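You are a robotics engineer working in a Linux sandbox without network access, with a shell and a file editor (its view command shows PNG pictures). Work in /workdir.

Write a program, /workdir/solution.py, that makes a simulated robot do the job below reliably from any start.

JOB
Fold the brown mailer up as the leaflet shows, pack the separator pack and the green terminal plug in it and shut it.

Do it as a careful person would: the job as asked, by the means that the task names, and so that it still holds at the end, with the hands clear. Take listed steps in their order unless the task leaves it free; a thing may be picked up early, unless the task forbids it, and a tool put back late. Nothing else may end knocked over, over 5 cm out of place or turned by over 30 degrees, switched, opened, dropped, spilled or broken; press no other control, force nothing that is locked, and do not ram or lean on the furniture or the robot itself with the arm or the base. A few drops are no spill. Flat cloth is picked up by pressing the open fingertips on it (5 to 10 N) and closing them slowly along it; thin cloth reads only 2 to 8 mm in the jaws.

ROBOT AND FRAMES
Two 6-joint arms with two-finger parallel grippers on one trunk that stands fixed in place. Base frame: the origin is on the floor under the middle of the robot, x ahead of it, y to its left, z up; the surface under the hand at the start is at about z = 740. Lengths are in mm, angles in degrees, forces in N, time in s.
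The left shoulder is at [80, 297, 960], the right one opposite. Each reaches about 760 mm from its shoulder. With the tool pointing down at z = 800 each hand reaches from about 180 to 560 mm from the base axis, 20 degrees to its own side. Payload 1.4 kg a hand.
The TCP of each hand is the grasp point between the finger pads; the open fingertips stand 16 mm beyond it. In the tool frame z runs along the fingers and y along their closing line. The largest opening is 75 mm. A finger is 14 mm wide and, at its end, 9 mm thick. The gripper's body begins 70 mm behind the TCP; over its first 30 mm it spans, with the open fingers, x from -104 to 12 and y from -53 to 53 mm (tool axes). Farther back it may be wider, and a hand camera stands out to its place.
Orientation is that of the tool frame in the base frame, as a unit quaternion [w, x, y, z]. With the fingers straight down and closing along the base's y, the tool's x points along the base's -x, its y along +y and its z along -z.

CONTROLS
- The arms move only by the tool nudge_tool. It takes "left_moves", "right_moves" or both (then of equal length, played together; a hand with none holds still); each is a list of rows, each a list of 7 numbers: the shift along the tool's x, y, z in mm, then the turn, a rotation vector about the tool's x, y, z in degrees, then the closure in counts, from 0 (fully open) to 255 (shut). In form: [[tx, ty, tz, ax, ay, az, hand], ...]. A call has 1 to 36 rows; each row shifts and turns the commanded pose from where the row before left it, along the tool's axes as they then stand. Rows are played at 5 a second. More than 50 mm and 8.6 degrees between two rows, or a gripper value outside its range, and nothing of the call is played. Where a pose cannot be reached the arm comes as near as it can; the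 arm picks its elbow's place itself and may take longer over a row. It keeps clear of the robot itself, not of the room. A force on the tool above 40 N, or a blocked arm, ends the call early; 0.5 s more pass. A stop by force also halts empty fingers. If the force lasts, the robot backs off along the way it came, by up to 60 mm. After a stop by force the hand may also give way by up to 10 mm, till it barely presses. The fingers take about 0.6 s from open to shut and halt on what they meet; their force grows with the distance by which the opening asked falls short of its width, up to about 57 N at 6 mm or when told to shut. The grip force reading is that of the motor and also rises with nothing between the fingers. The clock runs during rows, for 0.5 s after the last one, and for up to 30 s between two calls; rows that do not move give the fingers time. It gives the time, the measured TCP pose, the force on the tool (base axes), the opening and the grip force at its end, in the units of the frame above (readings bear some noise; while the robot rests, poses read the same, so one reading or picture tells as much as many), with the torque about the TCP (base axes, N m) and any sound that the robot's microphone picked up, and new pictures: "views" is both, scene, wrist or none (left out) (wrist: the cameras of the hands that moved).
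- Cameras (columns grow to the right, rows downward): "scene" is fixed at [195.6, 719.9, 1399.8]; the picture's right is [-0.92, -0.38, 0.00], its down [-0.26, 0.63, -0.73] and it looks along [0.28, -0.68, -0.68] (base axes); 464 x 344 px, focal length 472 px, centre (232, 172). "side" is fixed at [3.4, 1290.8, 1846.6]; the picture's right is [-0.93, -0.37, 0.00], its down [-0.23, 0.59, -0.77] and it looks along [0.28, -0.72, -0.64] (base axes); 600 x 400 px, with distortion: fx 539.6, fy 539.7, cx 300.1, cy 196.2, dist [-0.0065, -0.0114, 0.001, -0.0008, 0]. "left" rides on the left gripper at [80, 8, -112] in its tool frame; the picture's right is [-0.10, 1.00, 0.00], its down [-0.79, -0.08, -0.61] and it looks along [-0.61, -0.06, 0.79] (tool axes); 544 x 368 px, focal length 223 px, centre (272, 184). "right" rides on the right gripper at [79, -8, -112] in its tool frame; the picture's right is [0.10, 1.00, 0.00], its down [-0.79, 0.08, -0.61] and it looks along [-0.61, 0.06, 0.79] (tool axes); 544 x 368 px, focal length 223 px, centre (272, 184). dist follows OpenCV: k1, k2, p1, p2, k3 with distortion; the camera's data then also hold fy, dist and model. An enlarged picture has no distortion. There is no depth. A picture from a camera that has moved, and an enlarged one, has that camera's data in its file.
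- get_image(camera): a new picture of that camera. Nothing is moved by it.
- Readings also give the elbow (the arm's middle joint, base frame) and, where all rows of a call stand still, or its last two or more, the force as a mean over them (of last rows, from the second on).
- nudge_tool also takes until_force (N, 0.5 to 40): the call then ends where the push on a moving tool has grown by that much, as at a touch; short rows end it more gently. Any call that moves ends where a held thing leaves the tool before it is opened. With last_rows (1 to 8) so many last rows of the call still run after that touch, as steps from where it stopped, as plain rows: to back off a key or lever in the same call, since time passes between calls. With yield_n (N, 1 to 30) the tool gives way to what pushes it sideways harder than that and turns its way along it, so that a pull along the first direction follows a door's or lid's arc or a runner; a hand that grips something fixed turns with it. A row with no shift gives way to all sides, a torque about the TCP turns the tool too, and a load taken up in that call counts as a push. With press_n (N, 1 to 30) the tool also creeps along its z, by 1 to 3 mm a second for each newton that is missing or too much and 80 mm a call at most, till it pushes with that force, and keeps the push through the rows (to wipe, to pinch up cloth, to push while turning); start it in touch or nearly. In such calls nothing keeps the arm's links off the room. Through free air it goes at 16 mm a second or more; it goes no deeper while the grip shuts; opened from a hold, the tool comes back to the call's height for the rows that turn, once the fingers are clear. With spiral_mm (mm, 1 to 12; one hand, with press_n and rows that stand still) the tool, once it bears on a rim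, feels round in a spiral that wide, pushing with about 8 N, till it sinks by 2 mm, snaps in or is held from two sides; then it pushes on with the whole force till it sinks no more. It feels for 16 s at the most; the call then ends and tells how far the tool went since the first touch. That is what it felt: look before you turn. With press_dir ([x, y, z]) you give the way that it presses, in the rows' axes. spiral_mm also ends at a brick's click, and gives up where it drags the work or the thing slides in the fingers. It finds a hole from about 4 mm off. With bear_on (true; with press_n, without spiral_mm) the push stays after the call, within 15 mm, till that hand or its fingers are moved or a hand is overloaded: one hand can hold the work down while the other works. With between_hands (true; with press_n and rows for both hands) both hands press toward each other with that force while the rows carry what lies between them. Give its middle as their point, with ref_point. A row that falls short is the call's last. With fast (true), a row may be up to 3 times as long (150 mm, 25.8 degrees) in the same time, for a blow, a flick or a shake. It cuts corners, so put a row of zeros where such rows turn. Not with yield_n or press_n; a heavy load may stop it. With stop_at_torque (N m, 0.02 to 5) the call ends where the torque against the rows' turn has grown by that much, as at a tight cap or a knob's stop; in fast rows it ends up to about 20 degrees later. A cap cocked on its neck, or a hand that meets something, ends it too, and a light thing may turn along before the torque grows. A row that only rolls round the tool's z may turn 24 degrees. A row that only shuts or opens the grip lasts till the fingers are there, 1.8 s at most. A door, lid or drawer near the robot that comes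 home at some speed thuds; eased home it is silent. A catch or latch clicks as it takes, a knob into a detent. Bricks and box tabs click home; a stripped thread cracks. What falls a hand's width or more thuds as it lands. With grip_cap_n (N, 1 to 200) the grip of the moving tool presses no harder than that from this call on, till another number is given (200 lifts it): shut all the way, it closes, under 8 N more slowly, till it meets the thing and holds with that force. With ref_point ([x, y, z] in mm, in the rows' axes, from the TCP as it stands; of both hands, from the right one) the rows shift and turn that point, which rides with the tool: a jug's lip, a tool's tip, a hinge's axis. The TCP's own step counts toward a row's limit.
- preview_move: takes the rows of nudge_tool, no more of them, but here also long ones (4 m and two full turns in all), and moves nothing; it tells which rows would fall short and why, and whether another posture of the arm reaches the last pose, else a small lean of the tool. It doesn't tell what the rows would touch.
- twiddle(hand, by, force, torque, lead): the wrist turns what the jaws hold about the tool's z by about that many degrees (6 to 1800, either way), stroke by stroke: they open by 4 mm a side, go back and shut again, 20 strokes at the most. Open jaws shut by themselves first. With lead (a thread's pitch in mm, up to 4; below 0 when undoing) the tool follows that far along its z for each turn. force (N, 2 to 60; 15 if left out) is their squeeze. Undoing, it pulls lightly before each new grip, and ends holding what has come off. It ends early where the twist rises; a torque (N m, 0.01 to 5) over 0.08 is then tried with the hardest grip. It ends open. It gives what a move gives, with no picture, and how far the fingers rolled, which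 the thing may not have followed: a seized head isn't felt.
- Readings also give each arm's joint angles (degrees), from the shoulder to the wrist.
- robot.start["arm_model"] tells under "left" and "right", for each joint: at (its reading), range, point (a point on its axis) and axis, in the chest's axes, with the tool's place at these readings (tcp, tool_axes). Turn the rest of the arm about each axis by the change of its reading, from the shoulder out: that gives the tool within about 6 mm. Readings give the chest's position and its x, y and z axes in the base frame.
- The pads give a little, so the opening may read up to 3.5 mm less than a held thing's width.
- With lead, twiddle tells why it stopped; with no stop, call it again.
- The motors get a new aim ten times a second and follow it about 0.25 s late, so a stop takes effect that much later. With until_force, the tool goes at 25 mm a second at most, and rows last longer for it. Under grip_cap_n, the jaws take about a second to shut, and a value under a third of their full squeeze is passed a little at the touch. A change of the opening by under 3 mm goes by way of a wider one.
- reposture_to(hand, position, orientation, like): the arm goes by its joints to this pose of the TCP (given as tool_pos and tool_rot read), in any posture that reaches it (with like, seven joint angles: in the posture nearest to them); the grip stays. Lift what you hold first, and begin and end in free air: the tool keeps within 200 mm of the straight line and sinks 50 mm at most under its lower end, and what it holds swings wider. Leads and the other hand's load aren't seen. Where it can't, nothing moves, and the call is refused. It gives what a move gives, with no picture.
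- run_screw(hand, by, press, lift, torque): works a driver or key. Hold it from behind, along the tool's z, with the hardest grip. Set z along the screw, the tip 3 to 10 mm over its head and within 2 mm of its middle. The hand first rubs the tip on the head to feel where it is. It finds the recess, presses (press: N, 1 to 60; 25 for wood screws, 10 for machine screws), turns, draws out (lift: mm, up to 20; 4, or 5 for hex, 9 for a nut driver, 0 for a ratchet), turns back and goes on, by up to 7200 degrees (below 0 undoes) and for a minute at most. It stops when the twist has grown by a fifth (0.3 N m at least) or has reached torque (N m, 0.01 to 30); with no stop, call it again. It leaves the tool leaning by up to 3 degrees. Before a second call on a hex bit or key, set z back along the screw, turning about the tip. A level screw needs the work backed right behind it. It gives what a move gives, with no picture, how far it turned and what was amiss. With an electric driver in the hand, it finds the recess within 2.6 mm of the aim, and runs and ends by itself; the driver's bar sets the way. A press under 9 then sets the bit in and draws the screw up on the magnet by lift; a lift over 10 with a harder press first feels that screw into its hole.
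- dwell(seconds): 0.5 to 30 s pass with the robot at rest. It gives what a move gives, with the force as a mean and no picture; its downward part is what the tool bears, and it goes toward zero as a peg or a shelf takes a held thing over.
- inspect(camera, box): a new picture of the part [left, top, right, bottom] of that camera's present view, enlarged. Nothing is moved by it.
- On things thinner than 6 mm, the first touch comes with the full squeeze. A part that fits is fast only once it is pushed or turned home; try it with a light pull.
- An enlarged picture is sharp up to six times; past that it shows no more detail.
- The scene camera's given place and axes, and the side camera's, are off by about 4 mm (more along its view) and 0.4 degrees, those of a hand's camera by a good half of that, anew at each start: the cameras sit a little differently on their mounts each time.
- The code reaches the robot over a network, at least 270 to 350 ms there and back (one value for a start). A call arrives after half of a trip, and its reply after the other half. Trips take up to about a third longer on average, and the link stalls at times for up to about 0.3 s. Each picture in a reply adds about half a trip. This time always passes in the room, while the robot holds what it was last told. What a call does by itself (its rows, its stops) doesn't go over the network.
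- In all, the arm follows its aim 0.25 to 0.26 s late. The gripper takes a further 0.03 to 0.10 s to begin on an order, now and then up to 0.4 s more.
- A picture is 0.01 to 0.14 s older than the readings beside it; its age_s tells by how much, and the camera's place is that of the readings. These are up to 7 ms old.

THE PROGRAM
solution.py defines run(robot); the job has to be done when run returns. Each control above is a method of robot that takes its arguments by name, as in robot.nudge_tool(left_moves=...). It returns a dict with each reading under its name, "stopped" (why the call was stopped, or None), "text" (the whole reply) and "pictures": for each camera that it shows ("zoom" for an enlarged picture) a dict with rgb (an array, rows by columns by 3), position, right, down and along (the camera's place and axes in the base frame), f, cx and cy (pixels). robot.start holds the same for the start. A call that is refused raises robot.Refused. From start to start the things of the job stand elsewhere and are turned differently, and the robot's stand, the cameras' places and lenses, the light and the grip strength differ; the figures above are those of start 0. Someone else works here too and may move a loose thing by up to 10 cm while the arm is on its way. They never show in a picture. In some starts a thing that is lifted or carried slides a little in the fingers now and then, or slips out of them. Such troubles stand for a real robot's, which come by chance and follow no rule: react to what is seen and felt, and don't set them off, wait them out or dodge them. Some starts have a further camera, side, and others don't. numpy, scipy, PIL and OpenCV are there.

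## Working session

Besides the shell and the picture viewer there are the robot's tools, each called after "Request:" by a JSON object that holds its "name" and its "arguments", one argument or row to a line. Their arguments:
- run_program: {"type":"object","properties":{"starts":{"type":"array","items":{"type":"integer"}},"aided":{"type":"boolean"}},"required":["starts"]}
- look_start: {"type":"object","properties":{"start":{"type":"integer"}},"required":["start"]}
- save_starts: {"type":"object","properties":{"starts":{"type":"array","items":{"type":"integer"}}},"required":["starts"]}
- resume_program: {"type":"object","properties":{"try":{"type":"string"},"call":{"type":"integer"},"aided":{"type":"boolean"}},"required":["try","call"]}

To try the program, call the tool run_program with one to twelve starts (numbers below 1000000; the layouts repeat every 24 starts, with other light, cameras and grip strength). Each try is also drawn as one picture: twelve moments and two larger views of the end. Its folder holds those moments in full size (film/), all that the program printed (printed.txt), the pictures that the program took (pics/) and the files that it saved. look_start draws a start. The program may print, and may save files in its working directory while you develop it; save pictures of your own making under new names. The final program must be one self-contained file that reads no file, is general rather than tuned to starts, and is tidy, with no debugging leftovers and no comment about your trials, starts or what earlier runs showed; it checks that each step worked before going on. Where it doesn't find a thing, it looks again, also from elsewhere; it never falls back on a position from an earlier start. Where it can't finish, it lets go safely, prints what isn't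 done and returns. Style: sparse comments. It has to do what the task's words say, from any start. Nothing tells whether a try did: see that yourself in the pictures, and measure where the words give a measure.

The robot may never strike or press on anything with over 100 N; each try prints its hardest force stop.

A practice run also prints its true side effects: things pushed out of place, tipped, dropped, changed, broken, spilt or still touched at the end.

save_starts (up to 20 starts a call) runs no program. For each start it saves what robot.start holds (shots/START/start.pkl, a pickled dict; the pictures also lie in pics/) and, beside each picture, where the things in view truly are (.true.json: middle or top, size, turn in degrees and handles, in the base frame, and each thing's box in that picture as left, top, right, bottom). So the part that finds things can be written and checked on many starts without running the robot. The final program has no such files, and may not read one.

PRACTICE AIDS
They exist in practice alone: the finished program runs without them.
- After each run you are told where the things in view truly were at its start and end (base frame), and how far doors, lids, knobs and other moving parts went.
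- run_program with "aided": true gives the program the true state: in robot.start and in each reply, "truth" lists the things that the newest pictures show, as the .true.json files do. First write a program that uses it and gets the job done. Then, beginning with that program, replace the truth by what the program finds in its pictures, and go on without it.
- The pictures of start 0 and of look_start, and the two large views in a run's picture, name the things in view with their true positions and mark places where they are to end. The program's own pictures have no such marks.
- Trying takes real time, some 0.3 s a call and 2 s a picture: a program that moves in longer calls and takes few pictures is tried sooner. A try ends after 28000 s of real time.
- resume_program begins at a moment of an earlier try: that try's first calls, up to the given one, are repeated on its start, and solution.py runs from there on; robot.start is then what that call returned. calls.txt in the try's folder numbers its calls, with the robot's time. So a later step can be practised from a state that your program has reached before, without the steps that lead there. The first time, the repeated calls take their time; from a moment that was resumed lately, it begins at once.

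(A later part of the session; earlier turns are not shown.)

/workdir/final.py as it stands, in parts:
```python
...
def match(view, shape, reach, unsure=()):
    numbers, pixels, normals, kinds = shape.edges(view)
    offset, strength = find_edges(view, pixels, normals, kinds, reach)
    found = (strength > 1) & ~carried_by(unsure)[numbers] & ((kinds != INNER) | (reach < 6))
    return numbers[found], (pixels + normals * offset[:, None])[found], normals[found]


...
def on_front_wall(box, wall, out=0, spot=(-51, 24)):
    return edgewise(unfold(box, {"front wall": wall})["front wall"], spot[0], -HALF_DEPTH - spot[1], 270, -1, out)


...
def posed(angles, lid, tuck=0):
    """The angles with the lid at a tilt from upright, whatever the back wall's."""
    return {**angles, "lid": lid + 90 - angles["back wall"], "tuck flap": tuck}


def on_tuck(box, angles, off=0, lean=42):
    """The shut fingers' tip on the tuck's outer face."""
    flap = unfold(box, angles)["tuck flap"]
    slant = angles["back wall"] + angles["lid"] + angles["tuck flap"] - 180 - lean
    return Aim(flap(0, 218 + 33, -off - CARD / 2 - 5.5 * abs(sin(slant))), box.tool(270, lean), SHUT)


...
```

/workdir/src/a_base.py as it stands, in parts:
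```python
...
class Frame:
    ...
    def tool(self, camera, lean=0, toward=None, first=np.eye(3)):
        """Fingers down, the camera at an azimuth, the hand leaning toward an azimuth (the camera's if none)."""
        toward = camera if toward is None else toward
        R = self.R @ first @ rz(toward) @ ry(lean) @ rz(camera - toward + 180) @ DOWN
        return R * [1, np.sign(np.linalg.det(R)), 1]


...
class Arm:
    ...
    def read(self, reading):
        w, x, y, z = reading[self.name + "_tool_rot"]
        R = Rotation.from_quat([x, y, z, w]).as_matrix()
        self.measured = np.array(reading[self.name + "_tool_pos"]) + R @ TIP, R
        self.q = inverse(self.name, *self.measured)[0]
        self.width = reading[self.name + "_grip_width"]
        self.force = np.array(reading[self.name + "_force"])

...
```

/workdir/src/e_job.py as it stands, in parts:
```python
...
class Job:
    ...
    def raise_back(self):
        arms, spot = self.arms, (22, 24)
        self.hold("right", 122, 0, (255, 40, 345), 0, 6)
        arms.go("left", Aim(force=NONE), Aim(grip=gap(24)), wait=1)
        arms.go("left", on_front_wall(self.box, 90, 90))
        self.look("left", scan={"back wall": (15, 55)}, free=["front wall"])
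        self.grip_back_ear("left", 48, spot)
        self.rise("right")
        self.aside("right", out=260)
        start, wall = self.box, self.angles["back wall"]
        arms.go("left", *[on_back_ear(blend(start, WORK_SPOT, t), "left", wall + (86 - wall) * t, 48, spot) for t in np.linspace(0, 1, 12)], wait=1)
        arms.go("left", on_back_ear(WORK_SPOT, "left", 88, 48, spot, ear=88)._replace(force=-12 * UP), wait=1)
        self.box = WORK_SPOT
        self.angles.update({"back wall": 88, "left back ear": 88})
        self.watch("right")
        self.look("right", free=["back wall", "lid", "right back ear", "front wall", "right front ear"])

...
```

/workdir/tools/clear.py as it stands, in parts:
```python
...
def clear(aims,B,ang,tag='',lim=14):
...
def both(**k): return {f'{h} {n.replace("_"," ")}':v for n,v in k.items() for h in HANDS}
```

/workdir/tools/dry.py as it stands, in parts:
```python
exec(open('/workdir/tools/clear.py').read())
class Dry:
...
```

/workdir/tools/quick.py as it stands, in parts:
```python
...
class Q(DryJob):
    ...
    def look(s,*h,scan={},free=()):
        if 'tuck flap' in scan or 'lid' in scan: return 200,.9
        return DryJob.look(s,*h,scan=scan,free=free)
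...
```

```bash
cd /workdir && for s in 24 25 26 31 33 35 37 38 40 43 45 47; do echo == $s; grep -E "ITEM|STOP|MARK (clear|box|pack)|SOUND.*thud|gripped [0-9]" runs/080_start$s/log.txt | grep -v "left the tool; the commanded pose is now the measured one" | sed 's/  */ /g; s/\[ /[/g; s/ *\]/]/g; s/ ITEM//; s/(\[[^)]*).*//; s/\. / /g; s/\.\]/]/; s/MARK //; s/ t .*//; s/separ/S/; s/green/G/; s/ 0.0$//' | tr '\n' ';' | cut -c1-900; echo; done
```

```text
== 24
 1 S [547 253 751 -73] 3; 1 G [335 -138 749 96] 0; gripped 43.1 [0.7 0.7 5.5] ; 54 S [405 462 764 -2] 3; 60 S [407 464 751 -1] 3; gripped 23.0 [0.3 1.7 5.3] ; 87 G [372 -403 765 -2] 1; 93 G [375 -405 749 -3] 1;clear call 100;box call 588; gripped 42.9 [0.3 -0.5 6.1] ; 608 S [368 215 769 -3] 2; 611 S [396 8 824 -3] 2; 615 S [393 12 764 -3] 3; 619 S [396 11 752 -3] 2; 647 G [375 -408 749 -2] 0; gripped 23.0 [1.3 -1.1 8.5] ; 649 G [369 -234 767 0] 1; 652 G [388 -34 822 1] 1; 656 G [389 -39 764 1] 2; 660 G [392 -34 751 0] 0; 662 S [395 21 751 -3] 0;pack call 670; 691 S [397 20 754 -5] 4; 691 G [392 -35 755 -1] 4; 724 S [399 20 754 -3] 3; 724 G [396 -34 754 0] 3; 736 S [450 -73 751 47] 0; 736 G [490 -111 751 50] 0; 748 S [454 -75 751 51] 0; 751 S [463 -73 751 49] 0; 751 G [502 -110 751 51] 0; 763 S [460 -78 751 49] 0; 779 S [458 -81 751 49] 0; 815 S [463 -77 751 50] 0; 815 G [503 -113 751 52]

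== 25
 1 S [439 273 749 173] 0; 1 G [620 -382 749 138] 0; gripped 43.2 [-1.9 0.6 6] ; 56 S [376 411 768 -176] 1; 60 S [374 409 749 -176] 1;clear call 67;box call 516; gripped 42.7 [1.2 0.9 8.5] ; 535 S [353 236 771 -177] 0; 538 S [391 35 822 -178] 1; 539 S [392 34 825 -178] 1; 541 S [391 37 764 -178] 2; 545 S [394 36 751 -178] 1; 562 G [548 -364 749 136] 0; gripped 22.9 [1 -0.6 7.1] ; 582 G [382 -207 769 -176] 1; 585 G [399 -11 825 -175] 1; 589 G [395 -16 764 -176] 1; 593 G [397 -14 751 -176] 1;pack call 603; 660 S [395 37 754 -177] 3; 660 G [400 -14 754 -176] 3; 672 S [450 -58 752 -130] 1; 672 G [491 -89 752 -128] 1; 673 S [457 -53 751 -128] 0; 673 G [499 -84 751 -127] 0; 688 S [464 -54 760 -127] 10; 688 G [506 -84 760 -127] 10; 689 S [464 -54 757 -127] 6; 689 G [505 -84 757 -127] 6; 693 S [461 -55 751 -127] 0; 693 G [502 -85 751 -127] 0; 712 G [503 -89 751 -127] 0; 770 S [463 -59 751 -128] 0

== 26
 1 S [369 322 749 -143] 0; 1 G [483 -297 749 92] 0; 43 S [425 265 749 -153] 0; 44 S [435 255 749 -156] 0; gripped 43.0 [-1.3 1.3 5.4] ; 67 S [380 396 770 -178] 1; 71 S [378 392 767 -180] 1; 73 S [379 392 749 -180] 1; gripped 22.9 [-0.7 -0.5 6.9] ; 98 G [377 -391 767 178] 1; 102 G [375 -389 749 179] 1;clear call 109;box call 639; gripped 43.1 [1.5 -1.3 7.6] ; 657 S [352 219 772 179] 1; 660 S [376 18 820 179] 1; 662 S [379 17 824 179] 1; 664 S [378 20 763 179] 2; 668 S [380 16 751 179] 1; gripped 22.8 [2.4 -0.4 7.5] ; 698 G [360 -224 771 -179] 1; 701 G [377 -33 822 -179] 2; 704 G [374 -38 762 -178] 3; 706 G [378 -34 765 -178] 2; 708 G [381 -34 751 -179] 1; 710 S [380 19 751 179] 0;pack call 718; 742 S [383 15 754 178] 3; 742 G [383 -38 754 -180] 3; 744 G [383 -38 754 180] 3; 749 G [383 -39 752 -180] 1; 776 S [385 16 754 179] 3; 776 G [386 -36 754 -178] 3; 788 S [431 -74 752 -133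] 1; 788 G 

== 31
 1 S [357 368 749 137] 0; 1 G [442 -306 749 157] 0; gripped 23.4 [1.5 -0.5 5.6] ; 55 G [371 -415 769 173] 1; 59 G [369 -411 749 175] 0;clear call 66;box call 606; 613 S [360 430 749 127] 0; gripped 42.9 [0.7 2.1 5.2] ; 634 S [384 205 774 176] 2; 637 S [397 -2 828 175] 1; 641 S [395 2 766 176] 2; 645 S [395 0 752 175] 2; gripped 22.8 [0.6 -0.2 6.1] ; 675 G [366 -240 770 178] 1; 678 G [390 -49 824 178] 1; 682 G [389 -50 765 178] 1; 686 G [393 -46 751 178] 1; 688 S [396 7 751 175] 0;pack call 696; 711 S [392 6 751 175] 0; 711 G [388 -46 751 178] 0; 720 S [395 2 757 173] 6; 720 G [389 -51 758 176] 6; 727 S [396 1 751 174] 0; 727 G [391 -52 751 177] 0; 755 S [395 2 754 175] 3; 755 G [392 -50 754 178] 3; 767 S [440 -96 752 -136] 1; 767 G [477 -134 752 -133] 1; 768 G [480 -133 752 -132] 1; 777 S [441 -97 751 -133] 0;

== 33
 1 S [482 275 749 154] 0; 1 G [466 -331 749 -19] 0; gripped 43.0 [-3.2 -0.9 4.6] ; 56 S [391 394 765 -179] 1; 62 S [392 393 749 -179] 0; gripped 23.1 [0.2 0.7 6.9] ; 89 G [393 -394 762 -3] 1; 90 G [394 -391 762 -1] 1; 95 G [397 -392 749 -1] 1;clear call 102;box call 591; gripped 42.9 [-0.5 0.1 5.5] ; 610 S [370 222 774 179] 1; 613 S [404 20 827 179] 1; 617 S [402 23 768 179] 2; 621 S [403 22 752 179] 2; gripped 22.9 [-1.7 -0.2 6] ; 651 G [381 -224 773 1] 1; 654 G [398 -23 826 3] 0; 655 G [399 -26 825 2] 0; 658 G [397 -30 768 2] 1; 662 G [398 -28 751 2] 0;pack call 672; 730 S [404 21 754 178] 3; 730 G [398 -29 754 1] 3; 742 S [464 -67 751 -131] 0; 742 G [499 -103 751 52] 0; 743 S [467 -66 751 -130] 0; 743 G [503 -101 751 54] 0; 745 S [471 -64 751 -129] 0; 745 G [507 -99 751 54] 0; 757 S [475 -63 759 -129] 9; 757 G [511 -98 760 54] 9; 758 G [511 -98 757 54] 6; 762 S [473 -65 751 -129] 0; 7

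== 35
 1 S [687 191 749 114] 0; 1 G [574 -177 749 101] 0; 60 S [683 197 749 135] 0; gripped 43.0 [-0.8 0.8 8.3] ; 62 S [344 408 760 -176] 2; 63 S [347 407 763 -177] 3; 66 S [351 410 764 -177] 3; 68 S [354 412 751 -176] 4; 82 G [592 -256 749 101] 0; 83 G [596 -272 749 101] 0; gripped 59.7 [1.5 0.7 6.4] ; 106 G [394 -375 764 92] 1; 107 G [397 -376 765 92] 1; 111 G [400 -376 749 92] 0;clear call 118;

== 37
 1 S [467 443 749 -107] 0; 1 G [278 -158 749 115] 0; gripped 22.9 [-0.1 1.3 5.5] ; 57 G [382 -404 766 -3] 1; 63 G [384 -407 749 -4] 1;clear call 70;

== 38
 1 S [586 332 749 3] 0; 1 G [217 -340 749 -12] 0; gripped 42.7 [0.6 0.9 6.1] ; 56 S [385 459 762 2] 2; 60 S [390 461 765 0] 1; 62 S [389 459 749 0] 1; gripped 23.2 [-1 -0.2 7.3] ; 92 G [397 -397 767 -2] 1; 96 G [396 -398 749 -1] 0;clear call 103;box call 520; gripped 42.8 [1.4 1.1 7.5] ; 540 S [364 221 771 -1] 1; 543 S [393 16 827 -2] 1; 547 S [392 20 769 -1] 2; 551 S [393 20 751 -1] 2; gripped 23.1 [-0.8 0 6] ; 579 G [379 -226 771 2] 0; 582 G [394 -27 824 2] 1; 586 G [393 -31 765 3] 1; 590 G [395 -29 751 2] 1;pack call 600; 624 S [393 21 755 -3] 4; 624 G [394 -29 755 1] 4; 660 S [395 21 754 -2] 3; 660 G [396 -29 754 2] 3; 672 S [453 -73 752 48] 0; 672 G [492 -104 752 51] 0; 673 S [457 -72 751 49] 0; 673 G [496 -102 751 52] 0; 690 S [461 -70 758 49] 8; 690 G [501 -101 758 52] 8; 698 S [461 -71 751 49] 0; 698 G [500 -101 751 52] 0; 717 G [497 -106 751 52] 0; 757 S [462 -75 751 50] 0; 757 

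== 40
 1 S [679 243 749 -7] 0; 1 G [613 -309 749 112] 0; gripped 43.0 [-0.1 0.3 7.1] ; 53 S [368 394 764 2] 1; 54 S [371 394 765 1] 0; 59 S [374 396 749 1] 0; gripped 22.8 [1.5 2.3 6.4] ; 86 G [372 -386 762 179] 1; 90 G [378 -388 768 -180] 1; 92 G [377 -388 749 -180] 1; 94 G [377 -388 749 180] 0;clear call 99;box call 507; gripped 42.8 [-0 0.2 8.3] ; 528 S [351 221 771 1] 0; 531 S [373 18 820 -1] 1; 535 S [373 21 763 0] 2; 539 S [377 18 751 0] 1; gripped 22.8 [-1.9 1.8 6.1] ; 568 G [363 -223 770 -178] 1; 571 G [382 -29 824 -177] 1; 575 G [383 -33 765 -177] 2; 579 G [385 -31 751 -177] 2;pack call 589; 610 S [379 21 757 -2] 6; 610 G [385 -31 757 -179] 6; 622 S [378 20 751 -2] 0; 622 G [384 -31 751 -179] 0; 644 S [376 20 754 -1] 3; 644 G [384 -31 754 -178] 3; 656 S [431 -77 755 48] 4; 656 G [475 -105 754 -129] 4; 657 S [440 -72 751 50] 0; 657 G [485 -99 751 -128] 0; 674 S [446 -70 755 51] 4; 674 

== 43
 1 S [525 357 749 -48] 0; 1 G [595 -185 749 -51] 0; gripped 23.1 [1 -1.1 5.2] ; 56 G [384 -395 769 -3] 1; 62 G [383 -392 751 -1] 1;clear call 69;box call 545; gripped 42.9 [0.8 1.2 5.1] ; 566 S [370 216 772 -2] 1; 569 S [393 14 825 -2] 1; 573 S [391 17 765 -2] 2; 577 S [395 16 751 -2] 1; 594 G [416 -450 749 0] 0; gripped 23.0 [-1.1 0.9 5.7] ; 616 G [372 -228 772 1] 1; 619 G [393 -37 823 0] 1; 623 G [393 -39 765 0] 1; 624 G [395 -36 766 1] 1; 627 G [395 -35 751 1] 1;pack call 637; 659 S [398 14 755 -3] 4; 659 G [396 -37 755 -1] 4; 695 S [397 15 754 -2] 3; 695 G [397 -36 754 0] 3; 707 S [449 -75 752 47] 1; 707 G [488 -109 752 50] 1; 708 S [453 -75 752 49] 1; 708 G [493 -108 752 51] 1; 725 S [458 -74 763 48] 14; 725 G [498 -107 763 51] 14; 733 S [458 -76 751 48] 0; 733 G [496 -109 751 50] 0; 752 S [456 -79 751 47] 0; 752 G [494 -113 751 49] 0;

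== 45
 1 S [456 230 749 46] 0; 1 G [451 -345 749 -5] 0; gripped 43.0 [-1.7 0.5 6.2] ; 52 S [370 408 767 7] 1; 53 S [370 405 767 4] 1; 56 S [368 404 749 4] 1; gripped 23.5 [1.1 -0.9 6.4] ; 83 G [396 -413 766 0] 1; 89 G [396 -411 749 2] 1;clear call 96;box call 578; gripped 42.8 [0.1 -1.2 8.6] ; 597 S [354 235 768 1] 1; 600 S [392 33 820 1] 1; 602 S [395 33 824 1] 1; 604 S [393 35 764 1] 1; 608 S [395 34 751 1] 0; gripped 23.0 [1.3 -0.9 6.6] ; 637 G [377 -210 769 3] 1; 640 G [393 -14 825 4] 0; 642 G [396 -12 829 3] 0; 644 G [393 -16 766 3] 1; 647 G [394 -13 751 3] 0; 649 S [396 42 751 -1] 0;pack call 657; 678 S [398 43 755 -3] 4; 678 G [394 -13 755 1] 4; 713 S [400 47 755 -1] 5; 713 G [398 -9 756 4] 5; 720 S [400 47 752 -1] 1; 720 G [398 -9 752 3] 1; 725 S [440 -47 752 47] 0; 725 G [481 -86 751 52] 0; 727 S [445 -45 751 48] 0; 727 G [486 -83 751 53] 0; 746 S [445 -49 751 48] 0; 746 G [487 -87 75

== 47
 1 S [644 263 749 162] 0; 1 G [621 -227 749 -92] 0; gripped 42.7 [-0.6 -1.9 7.7] ; 55 S [394 385 759 -180] 2; 56 S [396 385 760 180] 1; 61 S [398 387 749 180] 1; 62 S [399 387 749 -180] 1; 75 G [654 -163 749 -100] 0; gripped 59.8 [0.4 -0.1 6.1] ; 98 G [382 -401 765 -93] 1; 102 G [388 -400 768 -92] 1; 104 G [386 -399 749 -92] 1;clear call 111;box call 521; 540 S [399 389 749 180] 0; gripped 42.9 [3.3 2.4 8.7] ; 542 S [367 217 772 178] 1; 545 S [395 13 823 178] 1; 548 S [394 18 764 178] 3; 552 S [396 15 751 178] 1; gripped 23.0 [0.1 -1 6.2] ; 581 G [372 -230 771 0] 0; 584 G [392 -32 823 1] 0; 588 G [393 -36 765 1] 1; 592 G [394 -35 751 1] 1;pack call 602; 626 S [398 16 755 176] 4; 626 G [395 -35 755 0] 4; 638 S [399 16 751 176] 0; 638 G [395 -35 751 0] 0; 662 S [399 18 754 178] 3; 662 G [397 -33 754 1] 3; 674 S [460 -71 751 -133] 0; 674 G [497 -106 751 51] 0; 688 S [461 -74 751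 -130] 0; 68
```

```bash
cd /workdir && for s in 24 25 26 31 33 35 37 38 40 43 45 47; do echo -n "$s: "; grep -E "^F " runs/080_start$s/log.txt | sed 's/\[ */[/g' | awk '{print}' | python3 -c "
import sys,re
o=[]
for l in sys.stdin:
    m=re.match(r'F (\d+) ([\d.]+) (err\[[^]]*\] [-\d.]+)? ?pred \[([^]]*)\] (-?\d+)',l); p=[float(x) for x in m[4].split()]
    d=(p[0]**2+p[1]**2)**.5
    o.append(f'{d:.0f}'+('!' if int(m[1])<100 or float(m[2])<.8 else ''))
print(' '.join(o))"; grep -c "left the tool" runs/080_start$s/log.txt; done | paste - -; python3 - <<'E'
import re,glob,collections
D=collections.defaultdict(list)
for f in sorted(glob.glob('/workdir/runs/080_start*/log.txt')):
    mark='start'; seen=collections.Counter()
    for l in open(f):
        if l.startswith('MARK'): mark=l.split()[1]; seen.clear()
        m=re.match(r'L\d+ (\w+) (\d+) ([\d.]+) (?:err\[([^]]*)\] ([-\d.]+))? \| ([^|]*)\|',l)
        if m:
            key=(mark,m[1],' '.join(x.split('=')[0] for x in m[6].split()))
            e=[float(x) for x in m[4].split()] if m[4] else [0,0]
            D[key].append((int(m[2]),float(m[3]),(e[0]**2+e[1]**2)**.5))
for k,v in D.items(): print(k,len(v),'count',min(x[0] for x in v),max(x[0] for x in v),'share',min(x[1] for x in v),max(x[1] for x in v),'errmax %.1f'%max(x[2] for x in v))
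E
```

```text
24: 2 2 58 2 4 7 4 1 4	2
25: 1 2 5 1 6 3 3 3 4	2
26: 1 3 18 4 12 4 3 2 20 3 8 7! 27 2 34 1 12 3 5 1 3	2
31: 1 2 31 5 54 5 10 4 14 1 1 1 2 8 4 8 5 18 2 10 5 7 3 4	2
33: 1 2 28 1 50 7! 10! 5 12 4! 4! 4 0 3 4 2 4	2
35: 1 2 6 3 8 2 0 1 4	0
37: 2 3 2 1 11 4 5	2
38: 1 2 1 1 4 2 2 3 4	2
40: 0 3 29 1 14 7 6 2 5	3
43: 0 2 9 1 1 0 3 2 3 1 3 2 2 5 2 5	1
45: 1 2 2 2 37 3 3 3 21 0 15 2 9 3 9 1 4 3 3	2
47: 1 2 2 2 4 2 5	2
('slid', 'l', 'liw') 47 count 163 212 share 0.95 1.0 errmax 3.4
('slid', 'l', 'lbe') 40 count 155 172 share 0.93 0.99 errmax 4.5
('slid', 'r', 'riw') 47 count 163 200 share 0.94 1.0 errmax 6.1
('slid', 'r', 'rbe') 32 count 148 171 share 0.95 0.99 errmax 4.3
('pried', 'r', 'rbe') 12 count 197 208 share 0.95 1.0 errmax 3.6
('pried', 'l', 'lbe') 12 count 214 238 share 0.91 1.0 errmax 4.1
('ears', 'r', 'rbe bw') 12 count 253 267 share 0.97 0.99 errmax 3.2
('ears', 'r', 'bw fw') 24 count 252 366 share 0.78 0.88 errmax 6.5
('ears', 'r', 'rfe fw') 12 count 271 363 share 0.85 0.91 errmax 3.5
('ears', 'l', 'bw fw') 11 count 164 328 share 0.61 0.82 errmax 5.8
('ears', 'l', 'lbe bw') 11 count 198 251 share 0.76 0.89 errmax 3.1
('ears', 'r', 'bw l rbe fw rfe') 11 count 385 449 share 0.8 0.88 errmax 4.6
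('back', 'l', 'bw l lbe fw') 11 count 327 369 share 0.81 0.89 errmax 3.2
('back', 'l', 'lfe fw') 11 count 356 409 share 0.83 0.92 errmax 3.1
('back', 'l', 'bw l') 10 count 292 339 share 0.74 0.9 errmax 3.8
('back', 'lr', 'bw l') 10 count 655 732 share 0.86 0.94 errmax 3.9
('box', 'l', 'bw l') 20 count 84 436 share 0.78 0.98 errmax 6.7
('box', 'r', 'bw l') 20 count 102 435 share 0.75 0.99 errmax 5.1
('pack', 'lr', 'bw l tf') 20 count 533 700 share 0.77 0.87 errmax 3.7
('pack', 'l', 'llw l') 10 count 225 366 share 0.54 0.89 errmax 12.6
('pack', 'r', 'rlw l') 10 count 380 419 share 0.79 0.9 errmax 6.3
('wings', 'r', 'bw l tf') 10 count 262 347 share 0.66 0.86 errmax 11.5
('tuck', 'lr', 'l tf bw') 26 count 357 720 share 0.65 0.95 errmax 6.3
('tuck', 'lr', 'bw l tf') 10 count 357 485 share 0.64 0.75 errmax 5.7
('tuck', 'r', 'l tf') 50 count 70 356 share 0.58 0.95 errmax 7.0
('tuck', 'r', 'l') 10 count 84 133 share 0.85 0.96 errmax 5.0
```

```bash
cd /workdir && for f in runs/0[67]*_start*/log.txt; do if grep -q "MARK tuck\|tf=" $f; then n=$(grep -cE "^L[0-9]+ lr .*\| l=" $f); if [ $n -gt 1 ]; then echo "$f: $(grep -E "^L[0-9]+ lr .*\| l=|^END|^TROUBLE" $f | sed 's/.*| (\[[^)]*)//; s/END.*(\[[^)]*)/END/; s/TROUBLE.*(\[[^)]*)/TROUBLE/' | grep -oE "(^END|^TROUBLE| bw=[0-9]+| l=[0-9]+| tf=[0-9]+|$)" | tr -d '\n' | cut -c1-330)"; fi; fi; done
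```

```text
runs/074_start16/log.txt:  l=28 tf=51 l=48 tf=66 l=50 tf=66 l=70 tf=91 l=51 tf=66 l=51 tf=66TROUBLE l=51 tf=66
runs/074_start5/log.txt:  l=28 tf=53 l=81 tf=93 l=96 tf=83END l=96 tf=83
```

```bash
cd /workdir && cat src/c_vision.py
```

```text
# ---------------------------------------------------------------- seeing

class View:
    """A picture, the pose of its camera, and its colours measured against the table's."""

    def __init__(self, picture, arm=None):
        self.f, self.centre = picture["f"], np.array([picture["cx"], picture["cy"]]) - 0.5
        self.camera = Frame(picture["position"], np.array([picture[k] for k in ("right", "down", "along")]).T)
        self.size = np.array(picture["rgb"].shape[1::-1])
        r, g, b = np.log(cv2.GaussianBlur(picture["rgb"].astype(np.float32), (0, 0), 0.7) + 10).transpose(2, 0, 1)
        light, warm, green = (r + g + b) / 3, r - b, g - (r + b) / 2
        bright = light > np.percentile(light, 70)
        table = bright & (warm <= np.percentile(warm[bright], 40))
        self.light, self.warm, self.green = (c - np.median(c[table]) for c in (light, warm, green))
        self.card = (self.warm > 0.27) & (self.green < 0.12 + 0.15 * self.warm)
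        self.bare = (np.abs(self.warm) < 0.2) & (self.light > -0.7)
        if arm:
            p, R = arm.measured
            self.hand, self.q, self.terms = arm.name, arm.q, error_terms(arm.name, arm.q)
            self.mount = Frame((self.camera.origin - p) @ R, R.T @ self.camera.R)
            self.camera = self.placed(arm.errors, arm.camera_error)
        self.nominal = self.camera

    def placed(self, errors, camera_error):
        p, R = forward(self.hand, self.q + (errors * self.terms).sum(0))[:2]
        return Frame(p + R @ (self.mount.origin + camera_error[:3]), R @ rot(camera_error[3:]) @ self.mount.R)

    def project(self, points, camera=None):
        d = (camera or self.camera).local(points)
        return d[..., :2] / np.maximum(d[..., 2:], 1) * self.f + self.centre

    def rays(self, pixels):
        return np.c_[(pixels - self.centre) / self.f, np.ones(len(pixels))] @ self.camera.R.T

    def shows(self, pixels, border=2):
        return ((pixels >= border) & (pixels < self.size - 1 - border)).all(-1)

    def sample(self, image, pixels):
        return map_coordinates(image.astype(np.float32), [pixels[..., 1], pixels[..., 0]], order=1, mode="nearest")


def edge_samples():
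    """Points along the panels' edges and along the slots and slits: owner, place, tangent, whether in a slit."""
    samples, names = [], list(PANELS)
    for i, panel in enumerate(PANELS.values()):
        corners = np.array([(x, y, 0) for x, y in panel.outline])
        for a, b in zip(corners, np.roll(corners, -1, 0)):
            length = np.linalg.norm(b - a)
            for t in np.linspace(0, 1, int(length / 4) + 2)[1:-1] if length > 7 else ():
                p = a + (b - a) * t
                if abs(p[0]) < 208 or not 15 < abs(p[1]) < 41:
                    samples.append((i, p, (b - a) / length, False))
    for hand, s in SIDE.items():
        for end, k in (("front", -1), ("back", 1)):
            samples += [(0, (s * 81.2, k * y, 0), (0, 1, 0), True) for y in range(21, 37, 3)]
            samples += [(names.index(f"{hand} {end} ear"), (s * x, k * 54.7, 0), (1, 0, 0), True) for x in range(90, 128, 4)]
    return map(np.array, zip(*samples))


def panel_masks():
    masks = np.zeros((len(PANELS), 600, 600), np.uint8)
    for mask, panel in zip(masks, PANELS.values()):
        cv2.fillPoly(mask, [np.round((np.array(panel.outline) + 300) * 16).astype(np.int32)], 1, shift=4)
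    return masks.astype(bool)


EDGE_OWNER, EDGE_POINTS, EDGE_TANGENTS, EDGE_SLIT = edge_samples()
INNER, OUTLINE, SLIT = range(3)
MASKS = panel_masks()


class Shape:
    """The mailer at a pose with its hinges at given angles."""

    def __init__(self, frame, angles):
        frames = unfold(frame, angles)
        self.origins, self.axes = (np.array([getattr(frames[n], k) for n in PANELS]) for k in ("origin", "R"))
        self.points = self.origins[EDGE_OWNER] + np.einsum("nij,nj->ni", self.axes[EDGE_OWNER], EDGE_POINTS)

    def hit(self, view, pixels):
        """The nearest panel at each pixel, or -1."""
        start = np.einsum("pi,pij->pj", view.camera.origin - self.origins, self.axes)[:, None]
        way = view.rays(pixels) @ self.axes
        depth = -start[..., 2] / np.where(way[..., 2] == 0, 1e-9, way[..., 2])
        x, y = np.clip(start[..., :2] + way[..., :2] * depth[..., None] + 300.5, 0, 599).astype(int).transpose(2, 0, 1)
        depth = np.where(MASKS[np.arange(len(PANELS))[:, None], y, x] & (depth > 0), depth, np.inf)
        return np.where(np.isfinite(depth.min(0)), depth.argmin(0), -1)

    def edges(self, view):
        """The edge samples in sight: their numbers, pixels, outward normals and kinds."""
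        pixels = view.project(self.points)
        along = view.project(self.points + np.einsum("nij,nj->ni", self.axes[EDGE_OWNER], EDGE_TANGENTS)) - pixels
        normals = along[:, ::-1] * [1, -1] / (np.linalg.norm(along, axis=1, keepdims=True) + 1e-9)
        ahead, behind = (self.hit(view, pixels + s * normals) for s in (2.5, -2.5))
        normals[ahead == EDGE_OWNER] *= -1
        beyond = np.where(ahead == EDGE_OWNER, behind, ahead)
        far = self.hit(view, pixels + 5 * normals)
        level = np.abs((self.axes[beyond, :, 2] * self.axes[EDGE_OWNER, :, 2]).sum(1))
        outline = (beyond < 0) & (far < 0)
        edge = ((ahead == EDGE_OWNER) != (behind == EDGE_OWNER)) & (outline | (beyond >= 0) & (level < 0.85))
        slit = ((ahead == EDGE_OWNER) | (behind == EDGE_OWNER)) & (beyond >= 0) & (level > 0.998)
        seen = np.where(EDGE_SLIT, slit, edge) & view.shows(pixels)
        return np.flatnonzero(seen), pixels[seen], normals[seen], np.where(EDGE_SLIT, SLIT, outline)[seen]


def find_edges(view, pixels, normals, kinds, reach):
    """Looks along each normal for the edge; gives its offset in pixels and its strength, 1 for a plain one."""
    s = np.arange(-reach - 4.5, reach + 4.6, 0.5)
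    line = pixels[:, None] + normals[:, None] * s[:, None]
    light, warm = view.sample(view.light, line), view.sample(view.warm, line)
    inside, outside, tone = np.s_[:, 4:-14], np.s_[:, 14:-4], warm + light / 2
    rise, fade = light[outside] - light[inside], warm[inside] - warm[outside]
    on_table = (light[outside] > -1) & (rise > 0) & (warm[inside] > 0.27) & (warm[outside] < 0.3)
    on_card = np.minimum(warm[inside], warm[outside]) > 0.27
    banks = np.minimum(tone[:, :-18], tone[:, 18:])
    dip = (banks - tone[:, 9:-9]) * (np.minimum(warm[:, :-18], warm[:, 18:]) > 0.27)
    strength = np.choose(kinds[:, None], [np.abs(rise) * on_card / 0.12, np.clip(fade, 0, 0.5) * on_table / 0.2, dip / 0.1])
    rows, best = np.arange(len(pixels)), np.argmax(strength * (1 - 0.3 * np.abs(s[9:-9]) / max(reach, 3)), 1)
    window = rows[:, None], best[:, None] + np.arange(18)
    step = np.diff(light)[window] * np.where(kinds == OUTLINE, 1, np.sign(rise[rows, best]))[:, None] * (np.abs(np.arange(18) - 8.5) < 5)
    hollow = banks[rows, best, None] - (tone[:, 1:] + tone[:, :-1])[window] / 2
    weight = np.maximum(np.where(kinds[:, None] == SLIT, hollow, step), 0) ** 2 + 1e-9
    return (weight * (s[window[1]] + 0.25)).sum(1) / weight.sum(1), strength[rows, best]


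def carried_by(hinges):
    """Which edge samples move with any of these hinges."""
    moving = set(hinges)
    for name, panel in PANELS.items():
        if panel.parent in moving:
            moving.add(name)
    return np.array([name in moving for name in PANELS])[EDGE_OWNER]


def match(view, shape, reach, unsure=()):
    numbers, pixels, normals, kinds = shape.edges(view)
    offset, strength = find_edges(view, pixels, normals, kinds, reach)
    found = (strength > 1) & ~carried_by(unsure)[numbers] & ((kinds != INNER) | (reach < 6))
    return numbers[found], (pixels + normals * offset[:, None])[found], normals[found]


def misfit(view, shape, matched, camera=None):
    numbers, pixels, normals = matched
    return ((view.project(shape.points[numbers], camera) - pixels) * normals).sum(1)


def find_blank(views):
    """The flat blank's frame, from a plan of the table that all views add to."""
    cell = 4
    x, y = np.meshgrid(np.arange(-100, 900, cell), np.arange(-560, 560, cell))
    grid = np.dstack([x, y, np.full(x.shape, TABLE)])
    plan, seen = np.zeros(x.shape, np.float32), np.ones(x.shape, np.float32)
    for view in views:
        pixels = view.project(grid)
        vote = view.sample(view.card.astype(np.float32) - view.bare, pixels) * view.shows(pixels)
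        plan, seen = plan + vote, seen + np.abs(vote)
    blank = MASKS.any(0).astype(np.uint8)
    stencil = cv2.resize(2 * blank.astype(np.float32) - cv2.dilate(blank, np.ones((45, 45))), None, fx=1 / cell, fy=1 / cell, interpolation=cv2.INTER_AREA)
    middle, best = 300 / cell - 0.5, (-np.inf,)
    for turn in range(-180, 180, 4):
        turned = cv2.warpAffine(stencil, cv2.getRotationMatrix2D((middle, middle), -turn, 1), stencil.shape)
        _, score, _, (i, j) = cv2.minMaxLoc(cv2.matchTemplate(plan / seen, turned, cv2.TM_CCORR))
        best = max(best, (score / np.abs(stencil).sum(), x[0, i] + middle * cell, y[j, 0] + middle * cell, turn))
    return WORLD.sub(*best[1:]), best[0]


def moved(frame, x):
    return Frame(frame.origin + x[:3], rot(x[3:6]) @ frame.R)


def refine(residuals, x, scale, rounds=2):
    """Robust least squares from x, with x itself as the residuals of the prior; gives the covariance too."""
    for _ in range(rounds):
        r = residuals(x)
        J = np.array([residuals(x + d) - r for d in np.eye(len(x)) * 1e-3]).T * 1e3
        step = np.zeros(len(x))
        for _ in range(5):
            weighted = J.T / (1 + ((r + J @ step) / scale) ** 2)
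            covariance = np.linalg.inv(weighted @ J + np.eye(len(x)))
            step = -covariance @ (weighted @ r + x)
        x = x + step
    return x, covariance


def resect(view, shape):
    """Where the camera must be to see the shape as it does, and how firmly each direction is known."""
    start, x, spread = view.camera, np.zeros(6), 30
    for reach in (30, 20, 12, 6, 4, 3):
        matched = match(view, shape, reach)
        x, covariance = refine(lambda x: misfit(view, shape, matched, moved(start, x * spread)), x, reach / 6)
        view.camera = moved(start, x * spread)
    close = np.abs(misfit(view, shape, matched)) < 1
    found, view.camera = view.camera, start
    return (found, covariance * spread ** 2 * 0.6) if close.sum() > max(45, 0.7 * len(close)) else None


def calibrate(arms, views, blank):
    """Fits the joints' errors, the cameras' mounts and the blank's pose to views of the flat blank."""
    spread = np.r_[[3.0] * 6, [1.0] * 6, [2.0] * 6, [2.0] * 3, [0.25] * 3]
    floor, sights = np.diag([0.7, 0.7, 0.7, 0.2, 0.2, 0.2]) ** 2, []
    for view in views:
        found = resect(view, Shape(blank, {}))
        if found:
            sights.append((view, found[0], np.linalg.cholesky(np.linalg.inv(found[1] + floor)).T))

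    def unpack(x):
        parts = {h: (p[:18].reshape(3, 6), p[18:]) for h, p in zip(HANDS, x[3:].reshape(2, -1) * spread)}
        return blank.sub(*x[:3] * 30), parts

    def residuals(x):
        frame, parts = unpack(x)
        out = np.zeros((len(sights), 6))
        for row, (view, seen, weight) in zip(out, sights):
            camera = view.placed(*parts[view.hand])
            row[:] = weight @ np.r_[blank(*frame.local(camera.origin)) - seen.origin, unrot(blank.R @ frame.R.T @ camera.R @ seen.R.T)]
        return out.ravel()

    x = np.zeros(3 + 2 * len(spread))
    for scale in (50, 10, 4):
        x = refine(residuals, x, scale, 1)[0]
    frame, parts = unpack(x)
    for hand, (errors, camera_error) in parts.items():
        arms[hand].recalibrate(errors, camera_error)
    for view in views:
        view.camera = view.nominal = view.placed(*parts[view.hand])
    good = np.linalg.norm(residuals(x).reshape(-1, 6), axis=1) < 7
    return frame, {h: int(sum(ok and s[0].hand == h for ok, s in zip(good, sights))) for h in HANDS}


def track(views, frame, angles, free=(), unsure=(), reaches=(5, 3), spread=15):
    """Refines the mailer's pose, the free hinges' angles and the cameras; gives how many edges fit, and their share."""
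    x = np.zeros(3 + len(free) + 6 * len(views))
    starts = [view.nominal for view in views]

    def state(x):
        turned = {name: angles.get(name, 0) + 10 * a for name, a in zip(free, x[3:])}
        return frame.sub(*x[:3] * [spread, spread, spread / 2]), {**angles, **turned}

    def cameras(x):
        for start, e in zip(starts, x[3 + len(free):].reshape(-1, 6)):
            Q, arm = rot(0.4 * e[3:]), 130 * start.R[:, 2]
            yield Frame(start.origin + 1.2 * e[:3] + arm - Q @ arm, Q @ start.R)

    def residuals(x):
        shape = Shape(*state(x))
        return np.concatenate([misfit(view, shape, m, c) for view, m, c in zip(views, matches, cameras(x))]) / 2

    for reach in reaches:
        matches = [match(view, Shape(*state(x)), reach, unsure) for view in views]
        x = refine(residuals, x, reach / 8)[0]
        for view, camera in zip(views, cameras(x)):
            view.camera = camera
    close = np.abs(residuals(x)) < 0.7
    return *state(x), int(close.sum()), close.mean() if len(close) else 0


def evidence(views, shape, hinge):
    """How well the pictures bear out the edges that move with this hinge."""
    wanted, score = carried_by([hinge]), 0
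    for view in views:
        numbers, pixels, normals, kinds = shape.edges(view)
        hand = view.sample(view.warm + view.light, pixels - 3 * normals) < -0.9
        keep = wanted[numbers] & (kinds != SLIT) & ~hand
        offset, strength = find_edges(view, pixels[keep], normals[keep], kinds[keep], 1.5)
        score += (np.clip(strength / 1.6, 0, 1) * (np.abs(offset) < 2) - 0.4).sum()
    return score
```

View /workdir/runs/080_start47/film.png

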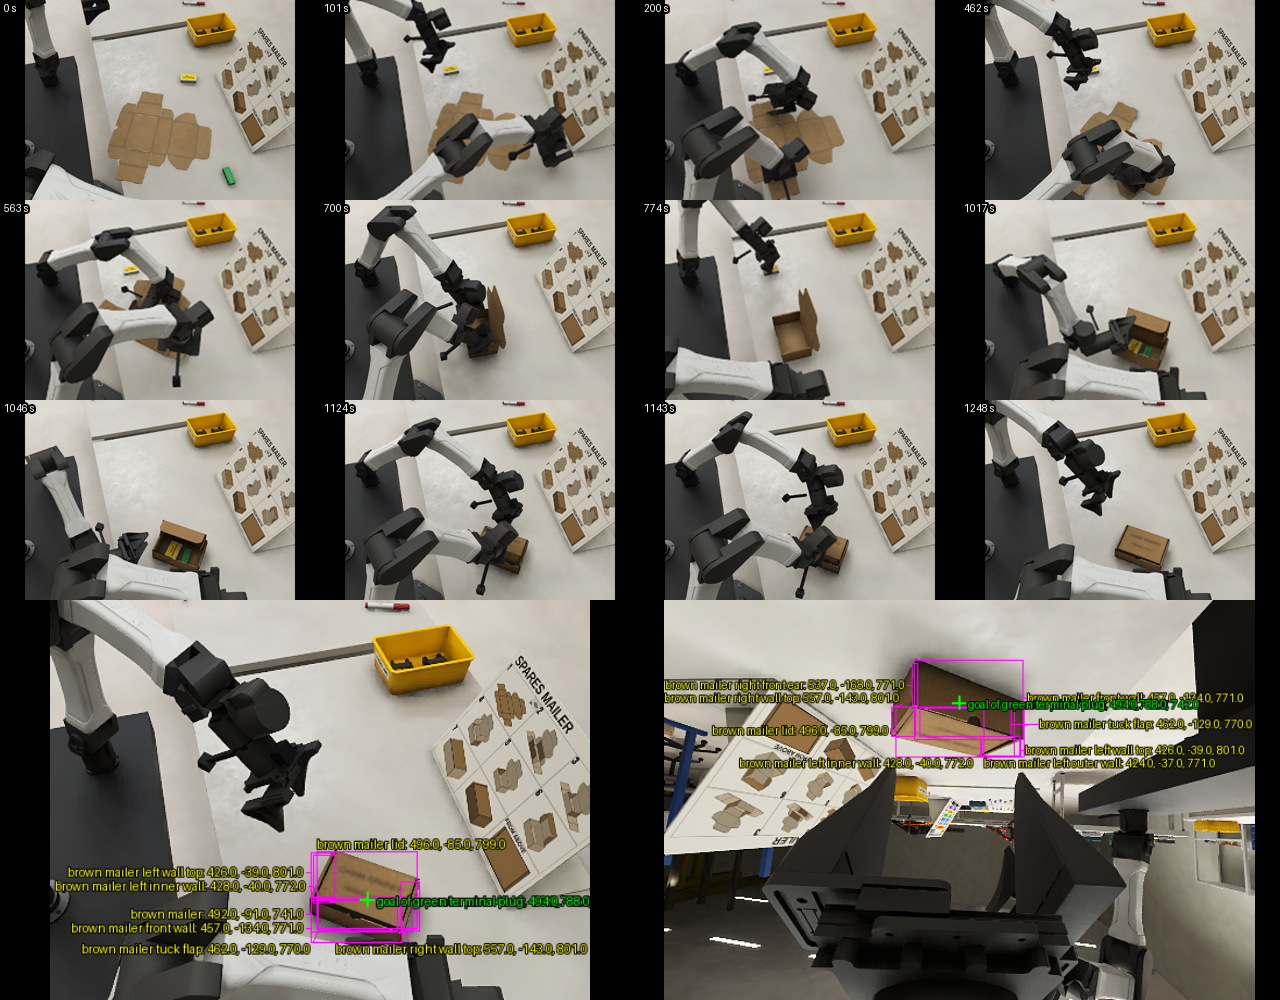

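```bash
cd /workdir && cat tools/ov.py | head -30; cat > /tmp/t1.py <<'E'
import os; os.chdir('/workdir')
exec(open('tools/clear.py').read())
B=TUCK_SPOT.sub(15,0)
ang={**both(outer_wall=90,wall_top=90,inner_wall=90,front_ear=90,back_ear=90,lid_wing=95),'front wall':87,'back wall':85,'lid':85,'tuck flap':92}
R=on_tuck(B,posed(ang,72,101))
for att in ((180,42,135),(180,35,90),(180,25,90),(180,45,90)):
  for p in ((-25,15,63),(-78,-5,65),(-78,-5,112),(-78,-20,65)):
    if (att[2]==135)!=(p[0]==-25): continue
    clear({'left':Aim(B(*p),B.tool(*att),SHUT),'right':R},B,posed(ang,90,85),f'{att}{p}',6)
print('square')
for z in (30,40):
  clear({'left':Aim(B(4,55,48),B.tool(180,42,150),SHUT),'right':Aim(B(20,-58,z),B.tool(270,42),SHUT)},B,posed(ang,90,85),'',6)
print('ear')
B=WORLD.sub(341,52,-44); ang={'front wall':91,'back wall':32,'right front ear':155,'left back ear':95,'right back ear':90}
side=B.side('right'); corner=side.sub(83.4,-HALF_DEPTH)
for att in ((255,50,345),(255,55,345),(255,55,355),(265,50,355),(270,52,0),(245,50,345),(255,58,350)):
  for sp in (-44,-51,-58):
    a=155; p=corner(39*cos(a)+6*sin(a),39*sin(a)-6*cos(a),32)
    clear({'left':on_front_wall(B,90,0,(sp,25))._replace(grip=SHUT),'right':Aim(p,side.tool(*att),SHUT)},B,ang,f'{att}{sp}',5)
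E
python3 /tmp/t1.py | sed 's/ q\[[^]]*\]//g'
```

```text
# overlay of saved looks: ov.py run n n n ...
exec(open('/workdir/dev.py').read())
def load(run,n):
    raw,before,k,after,T=pickle.load(open(glob.glob(f'/workdir/runs/{run}*/look{int(n):03d}.pkl')[0],'rb')); V=[]
    for pic,o,R in raw: v=View(pic); v.camera=v.nominal=Frame(o,R); v.rgb=pic['rgb']; V.append(v)
    return V,(Frame(*before[:2]),before[2]),k,(Frame(*after[:2]),after[2]),T
def overlay(v,box,ang,sc=1.4,tag=''):
    im=cv2.resize(v.rgb,None,fx=sc,fy=sc,interpolation=cv2.INTER_CUBIC); sh=Shape(box,ang)
    n,px,nr,ol=sh.edges(v); m=match(v,sh,3); ok=set(m[0][np.abs(misfit(v,sh,m))<1.4])
    for i,p,o in zip(n,px,ol): cv2.circle(im,tuple(((p+.5)*sc).astype(int)),1,((0,120,255),(0,200,0),(255,255,0))[o] if i in ok else (255,0,0),-1)
    cv2.putText(im,str(tag),(5,20),0,.7,(255,0,0),2); return im
def grid(ims,cols=2):
    while len(ims)%cols: ims.append(ims[0]*0)
    cv2.imwrite('/workdir/view/a.png',np.vstack([np.hstack(ims[i:i+cols]) for i in range(0,len(ims),cols)])[...,::-1])
def relook(run,n,M=None,shift=(0,0,0),**kw):
    V,b,k,a,T=load(run,n); J=Job.__new__(Job); J.box,J.angles=b[0].sub(*shift),b[1]; J.views=lambda *h:V; k={**k,**kw}; out=J.look(**k); e=''; r={'truth':list(T.values())}
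    if M and 'brown mailer' in T: F=M(r); e=f"err{F.local(J.box.origin)[:2]} {wrap(azimuth(J.box.R[:,0])-azimuth(F.R[:,0])):.1f}"
    print(n,out[0],f'{out[1]:.2f}',e,' '.join(f"{short(n)}={J.angles.get(n,0):.1f}/{T.get(n,{}).get('now','?')}" for n in [*k.get('scan',()),*k.get('free',())])); return V,J
def mapof(run): return unplain(pickle.load(open(glob.glob(f'/workdir/runs/{run}*/mark_*.pkl')[0],'rb'))[0])['M']
if __name__=='__main__' and len(sys.argv)>2:
    ims=[]
    for n in sys.argv[2:]:
        V,b,k,a,T=load(sys.argv[1],n); track(V,*a); ims+=[overlay(v,*a,tag=n) for v in V]
    grid(ims)
(180, 42, 135)(-25, 15, 63) l m44 l:0f0- | r m52 fw:6f0+ l:2f0+ tf:2f0+ | gap 49 body body
(180, 35, 90)(-78, -5, 65) l m-26 l:2f0+ low:2f0+ lwt:2f0+ liw:2f0+ llw:2f0+ | r m52 fw:6f0+ l:2f0+ tf:2f0+ | gap 35 body f2-
(180, 35, 90)(-78, -5, 112) l m-33 | r m52 fw:6f0+ l:2f0+ tf:2f0+ | gap 36 body body
(180, 35, 90)(-78, -20, 65) l m-24 l:2f0+ low:2f0+ lwt:2f0+ liw:2f0+ llw:2f0+ | r m52 fw:6f0+ l:2f0+ tf:2f0+ | gap 21 body f2-
(180, 25, 90)(-78, -5, 65) l m-24 l:3f0+ low:3f0+ lwt:2f0+ liw:3f0+ llw:3f0+ | r m52 fw:6f0+ l:2f0+ tf:2f0+ | gap 19 body f2+
(180, 25, 90)(-78, -5, 112) l m-31 | r m52 fw:6f0+ l:2f0+ tf:2f0+ | gap 22 body body
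(180, 25, 90)(-78, -20, 65) l m-23 l:3f0+ low:3f0+ lwt:2f0+ liw:3f0+ llw:3f0+ | r m52 fw:6f0+ l:2f0+ tf:2f0+ | gap 5 body f2-
(180, 45, 90)(-78, -5, 65) l m-31 l:2f0+ low:2f0+ lwt:1f0+ liw:2f0+ llw:2f0+ | r m52 fw:6f0+ l:2f0+ tf:2f0+ | gap 52 body f2-
(180, 45, 90)(-78, -5, 112) l m-36 | r m52 fw:6f0+ l:2f0+ tf:2f0+ | gap 50 body body
(180, 45, 90)(-78, -20, 65) l m-28 l:2f0+ low:2f0+ lwt:1f0+ liw:2f0+ llw:2f0+ | r m52 fw:6f0+ l:2f0+ tf:2f0+ | gap 38 body f2-
square
 l m44 bw:0f0+ l:0f0- | r m53 fw:1f0+ | gap 78 body body
 l m44 bw:0f0+ l:0f0- | r m53 fw:0f0+ | gap 79 body body
ear
(255, 50, 345)-44 l m49 fw:0f0+ | r m38 fw:3f1- rfe:0f1+ | gap 18 body body
(255, 50, 345)-51 l m50 fw:0f0+ | r m38 fw:3f1- rfe:0f1+ | gap 25 body body
(255, 50, 345)-58 l m51 fw:0f0+ | r m38 fw:3f1- rfe:0f1+ | gap 32 body body
(255, 55, 345)-44 l m49 fw:0f0+ | r m33 fw:3f1+ rfe:0f0- | gap 26 body body
(255, 55, 345)-51 l m50 fw:0f0+ | r m33 fw:3f1+ rfe:0f0- | gap 33 body body
(255, 55, 345)-58 l m51 fw:0f0+ | r m33 fw:3f1+ rfe:0f0- | gap 40 body body
(255, 55, 355)-44 l m49 fw:0f0+ | r m15 rfe:0f0- | gap 30 body body
(255, 55, 355)-51 l m50 fw:0f0+ | r m15 rfe:0f0- | gap 37 body body
(255, 55, 355)-58 l m51 fw:0f0+ | r m15 rfe:0f0- | gap 44 body body
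(265, 50, 355)-44 l m49 fw:0f0+ | r m20 rfe:0f0+ | gap 21 body body
(265, 50, 355)-51 l m50 fw:0f0+ | r m20 rfe:0f0+ | gap 28 body body
(265, 50, 355)-58 l m51 fw:0f0+ | r m20 rfe:0f0+ | gap 35 body body
(270, 52, 0)-44 l m49 fw:0f0+ | r m8 rfe:0f0+ | gap 26 body body
(270, 52, 0)-51 l m50 fw:0f0+ | r m8 rfe:0f0+ | gap 33 body body
(270, 52, 0)-58 l m51 fw:0f0+ | r m8 rfe:0f0+ | gap 40 body body
(245, 50, 345)-44 l m49 fw:0f0+ | r m38 fw:1f1- rfe:0f0- | gap 20 body body
(245, 50, 345)-51 l m50 fw:0f0+ | r m38 fw:1f1- rfe:0f0- | gap 27 body body
(245, 50, 345)-58 l m51 fw:0f0+ | r m38 fw:1f1- rfe:0f0- | gap 34 body body
(255, 58, 350)-44 l m49 fw:0f0+ | r m23 rfe:0f0+ | gap 33 body body
(255, 58, 350)-51 l m50 fw:0f0+ | r m23 rfe:0f0+ | gap 40 body body
(255, 58, 350)-58 l m51 fw:0f0+ | r m23 rfe:0f0+ | gap 47 body body
```

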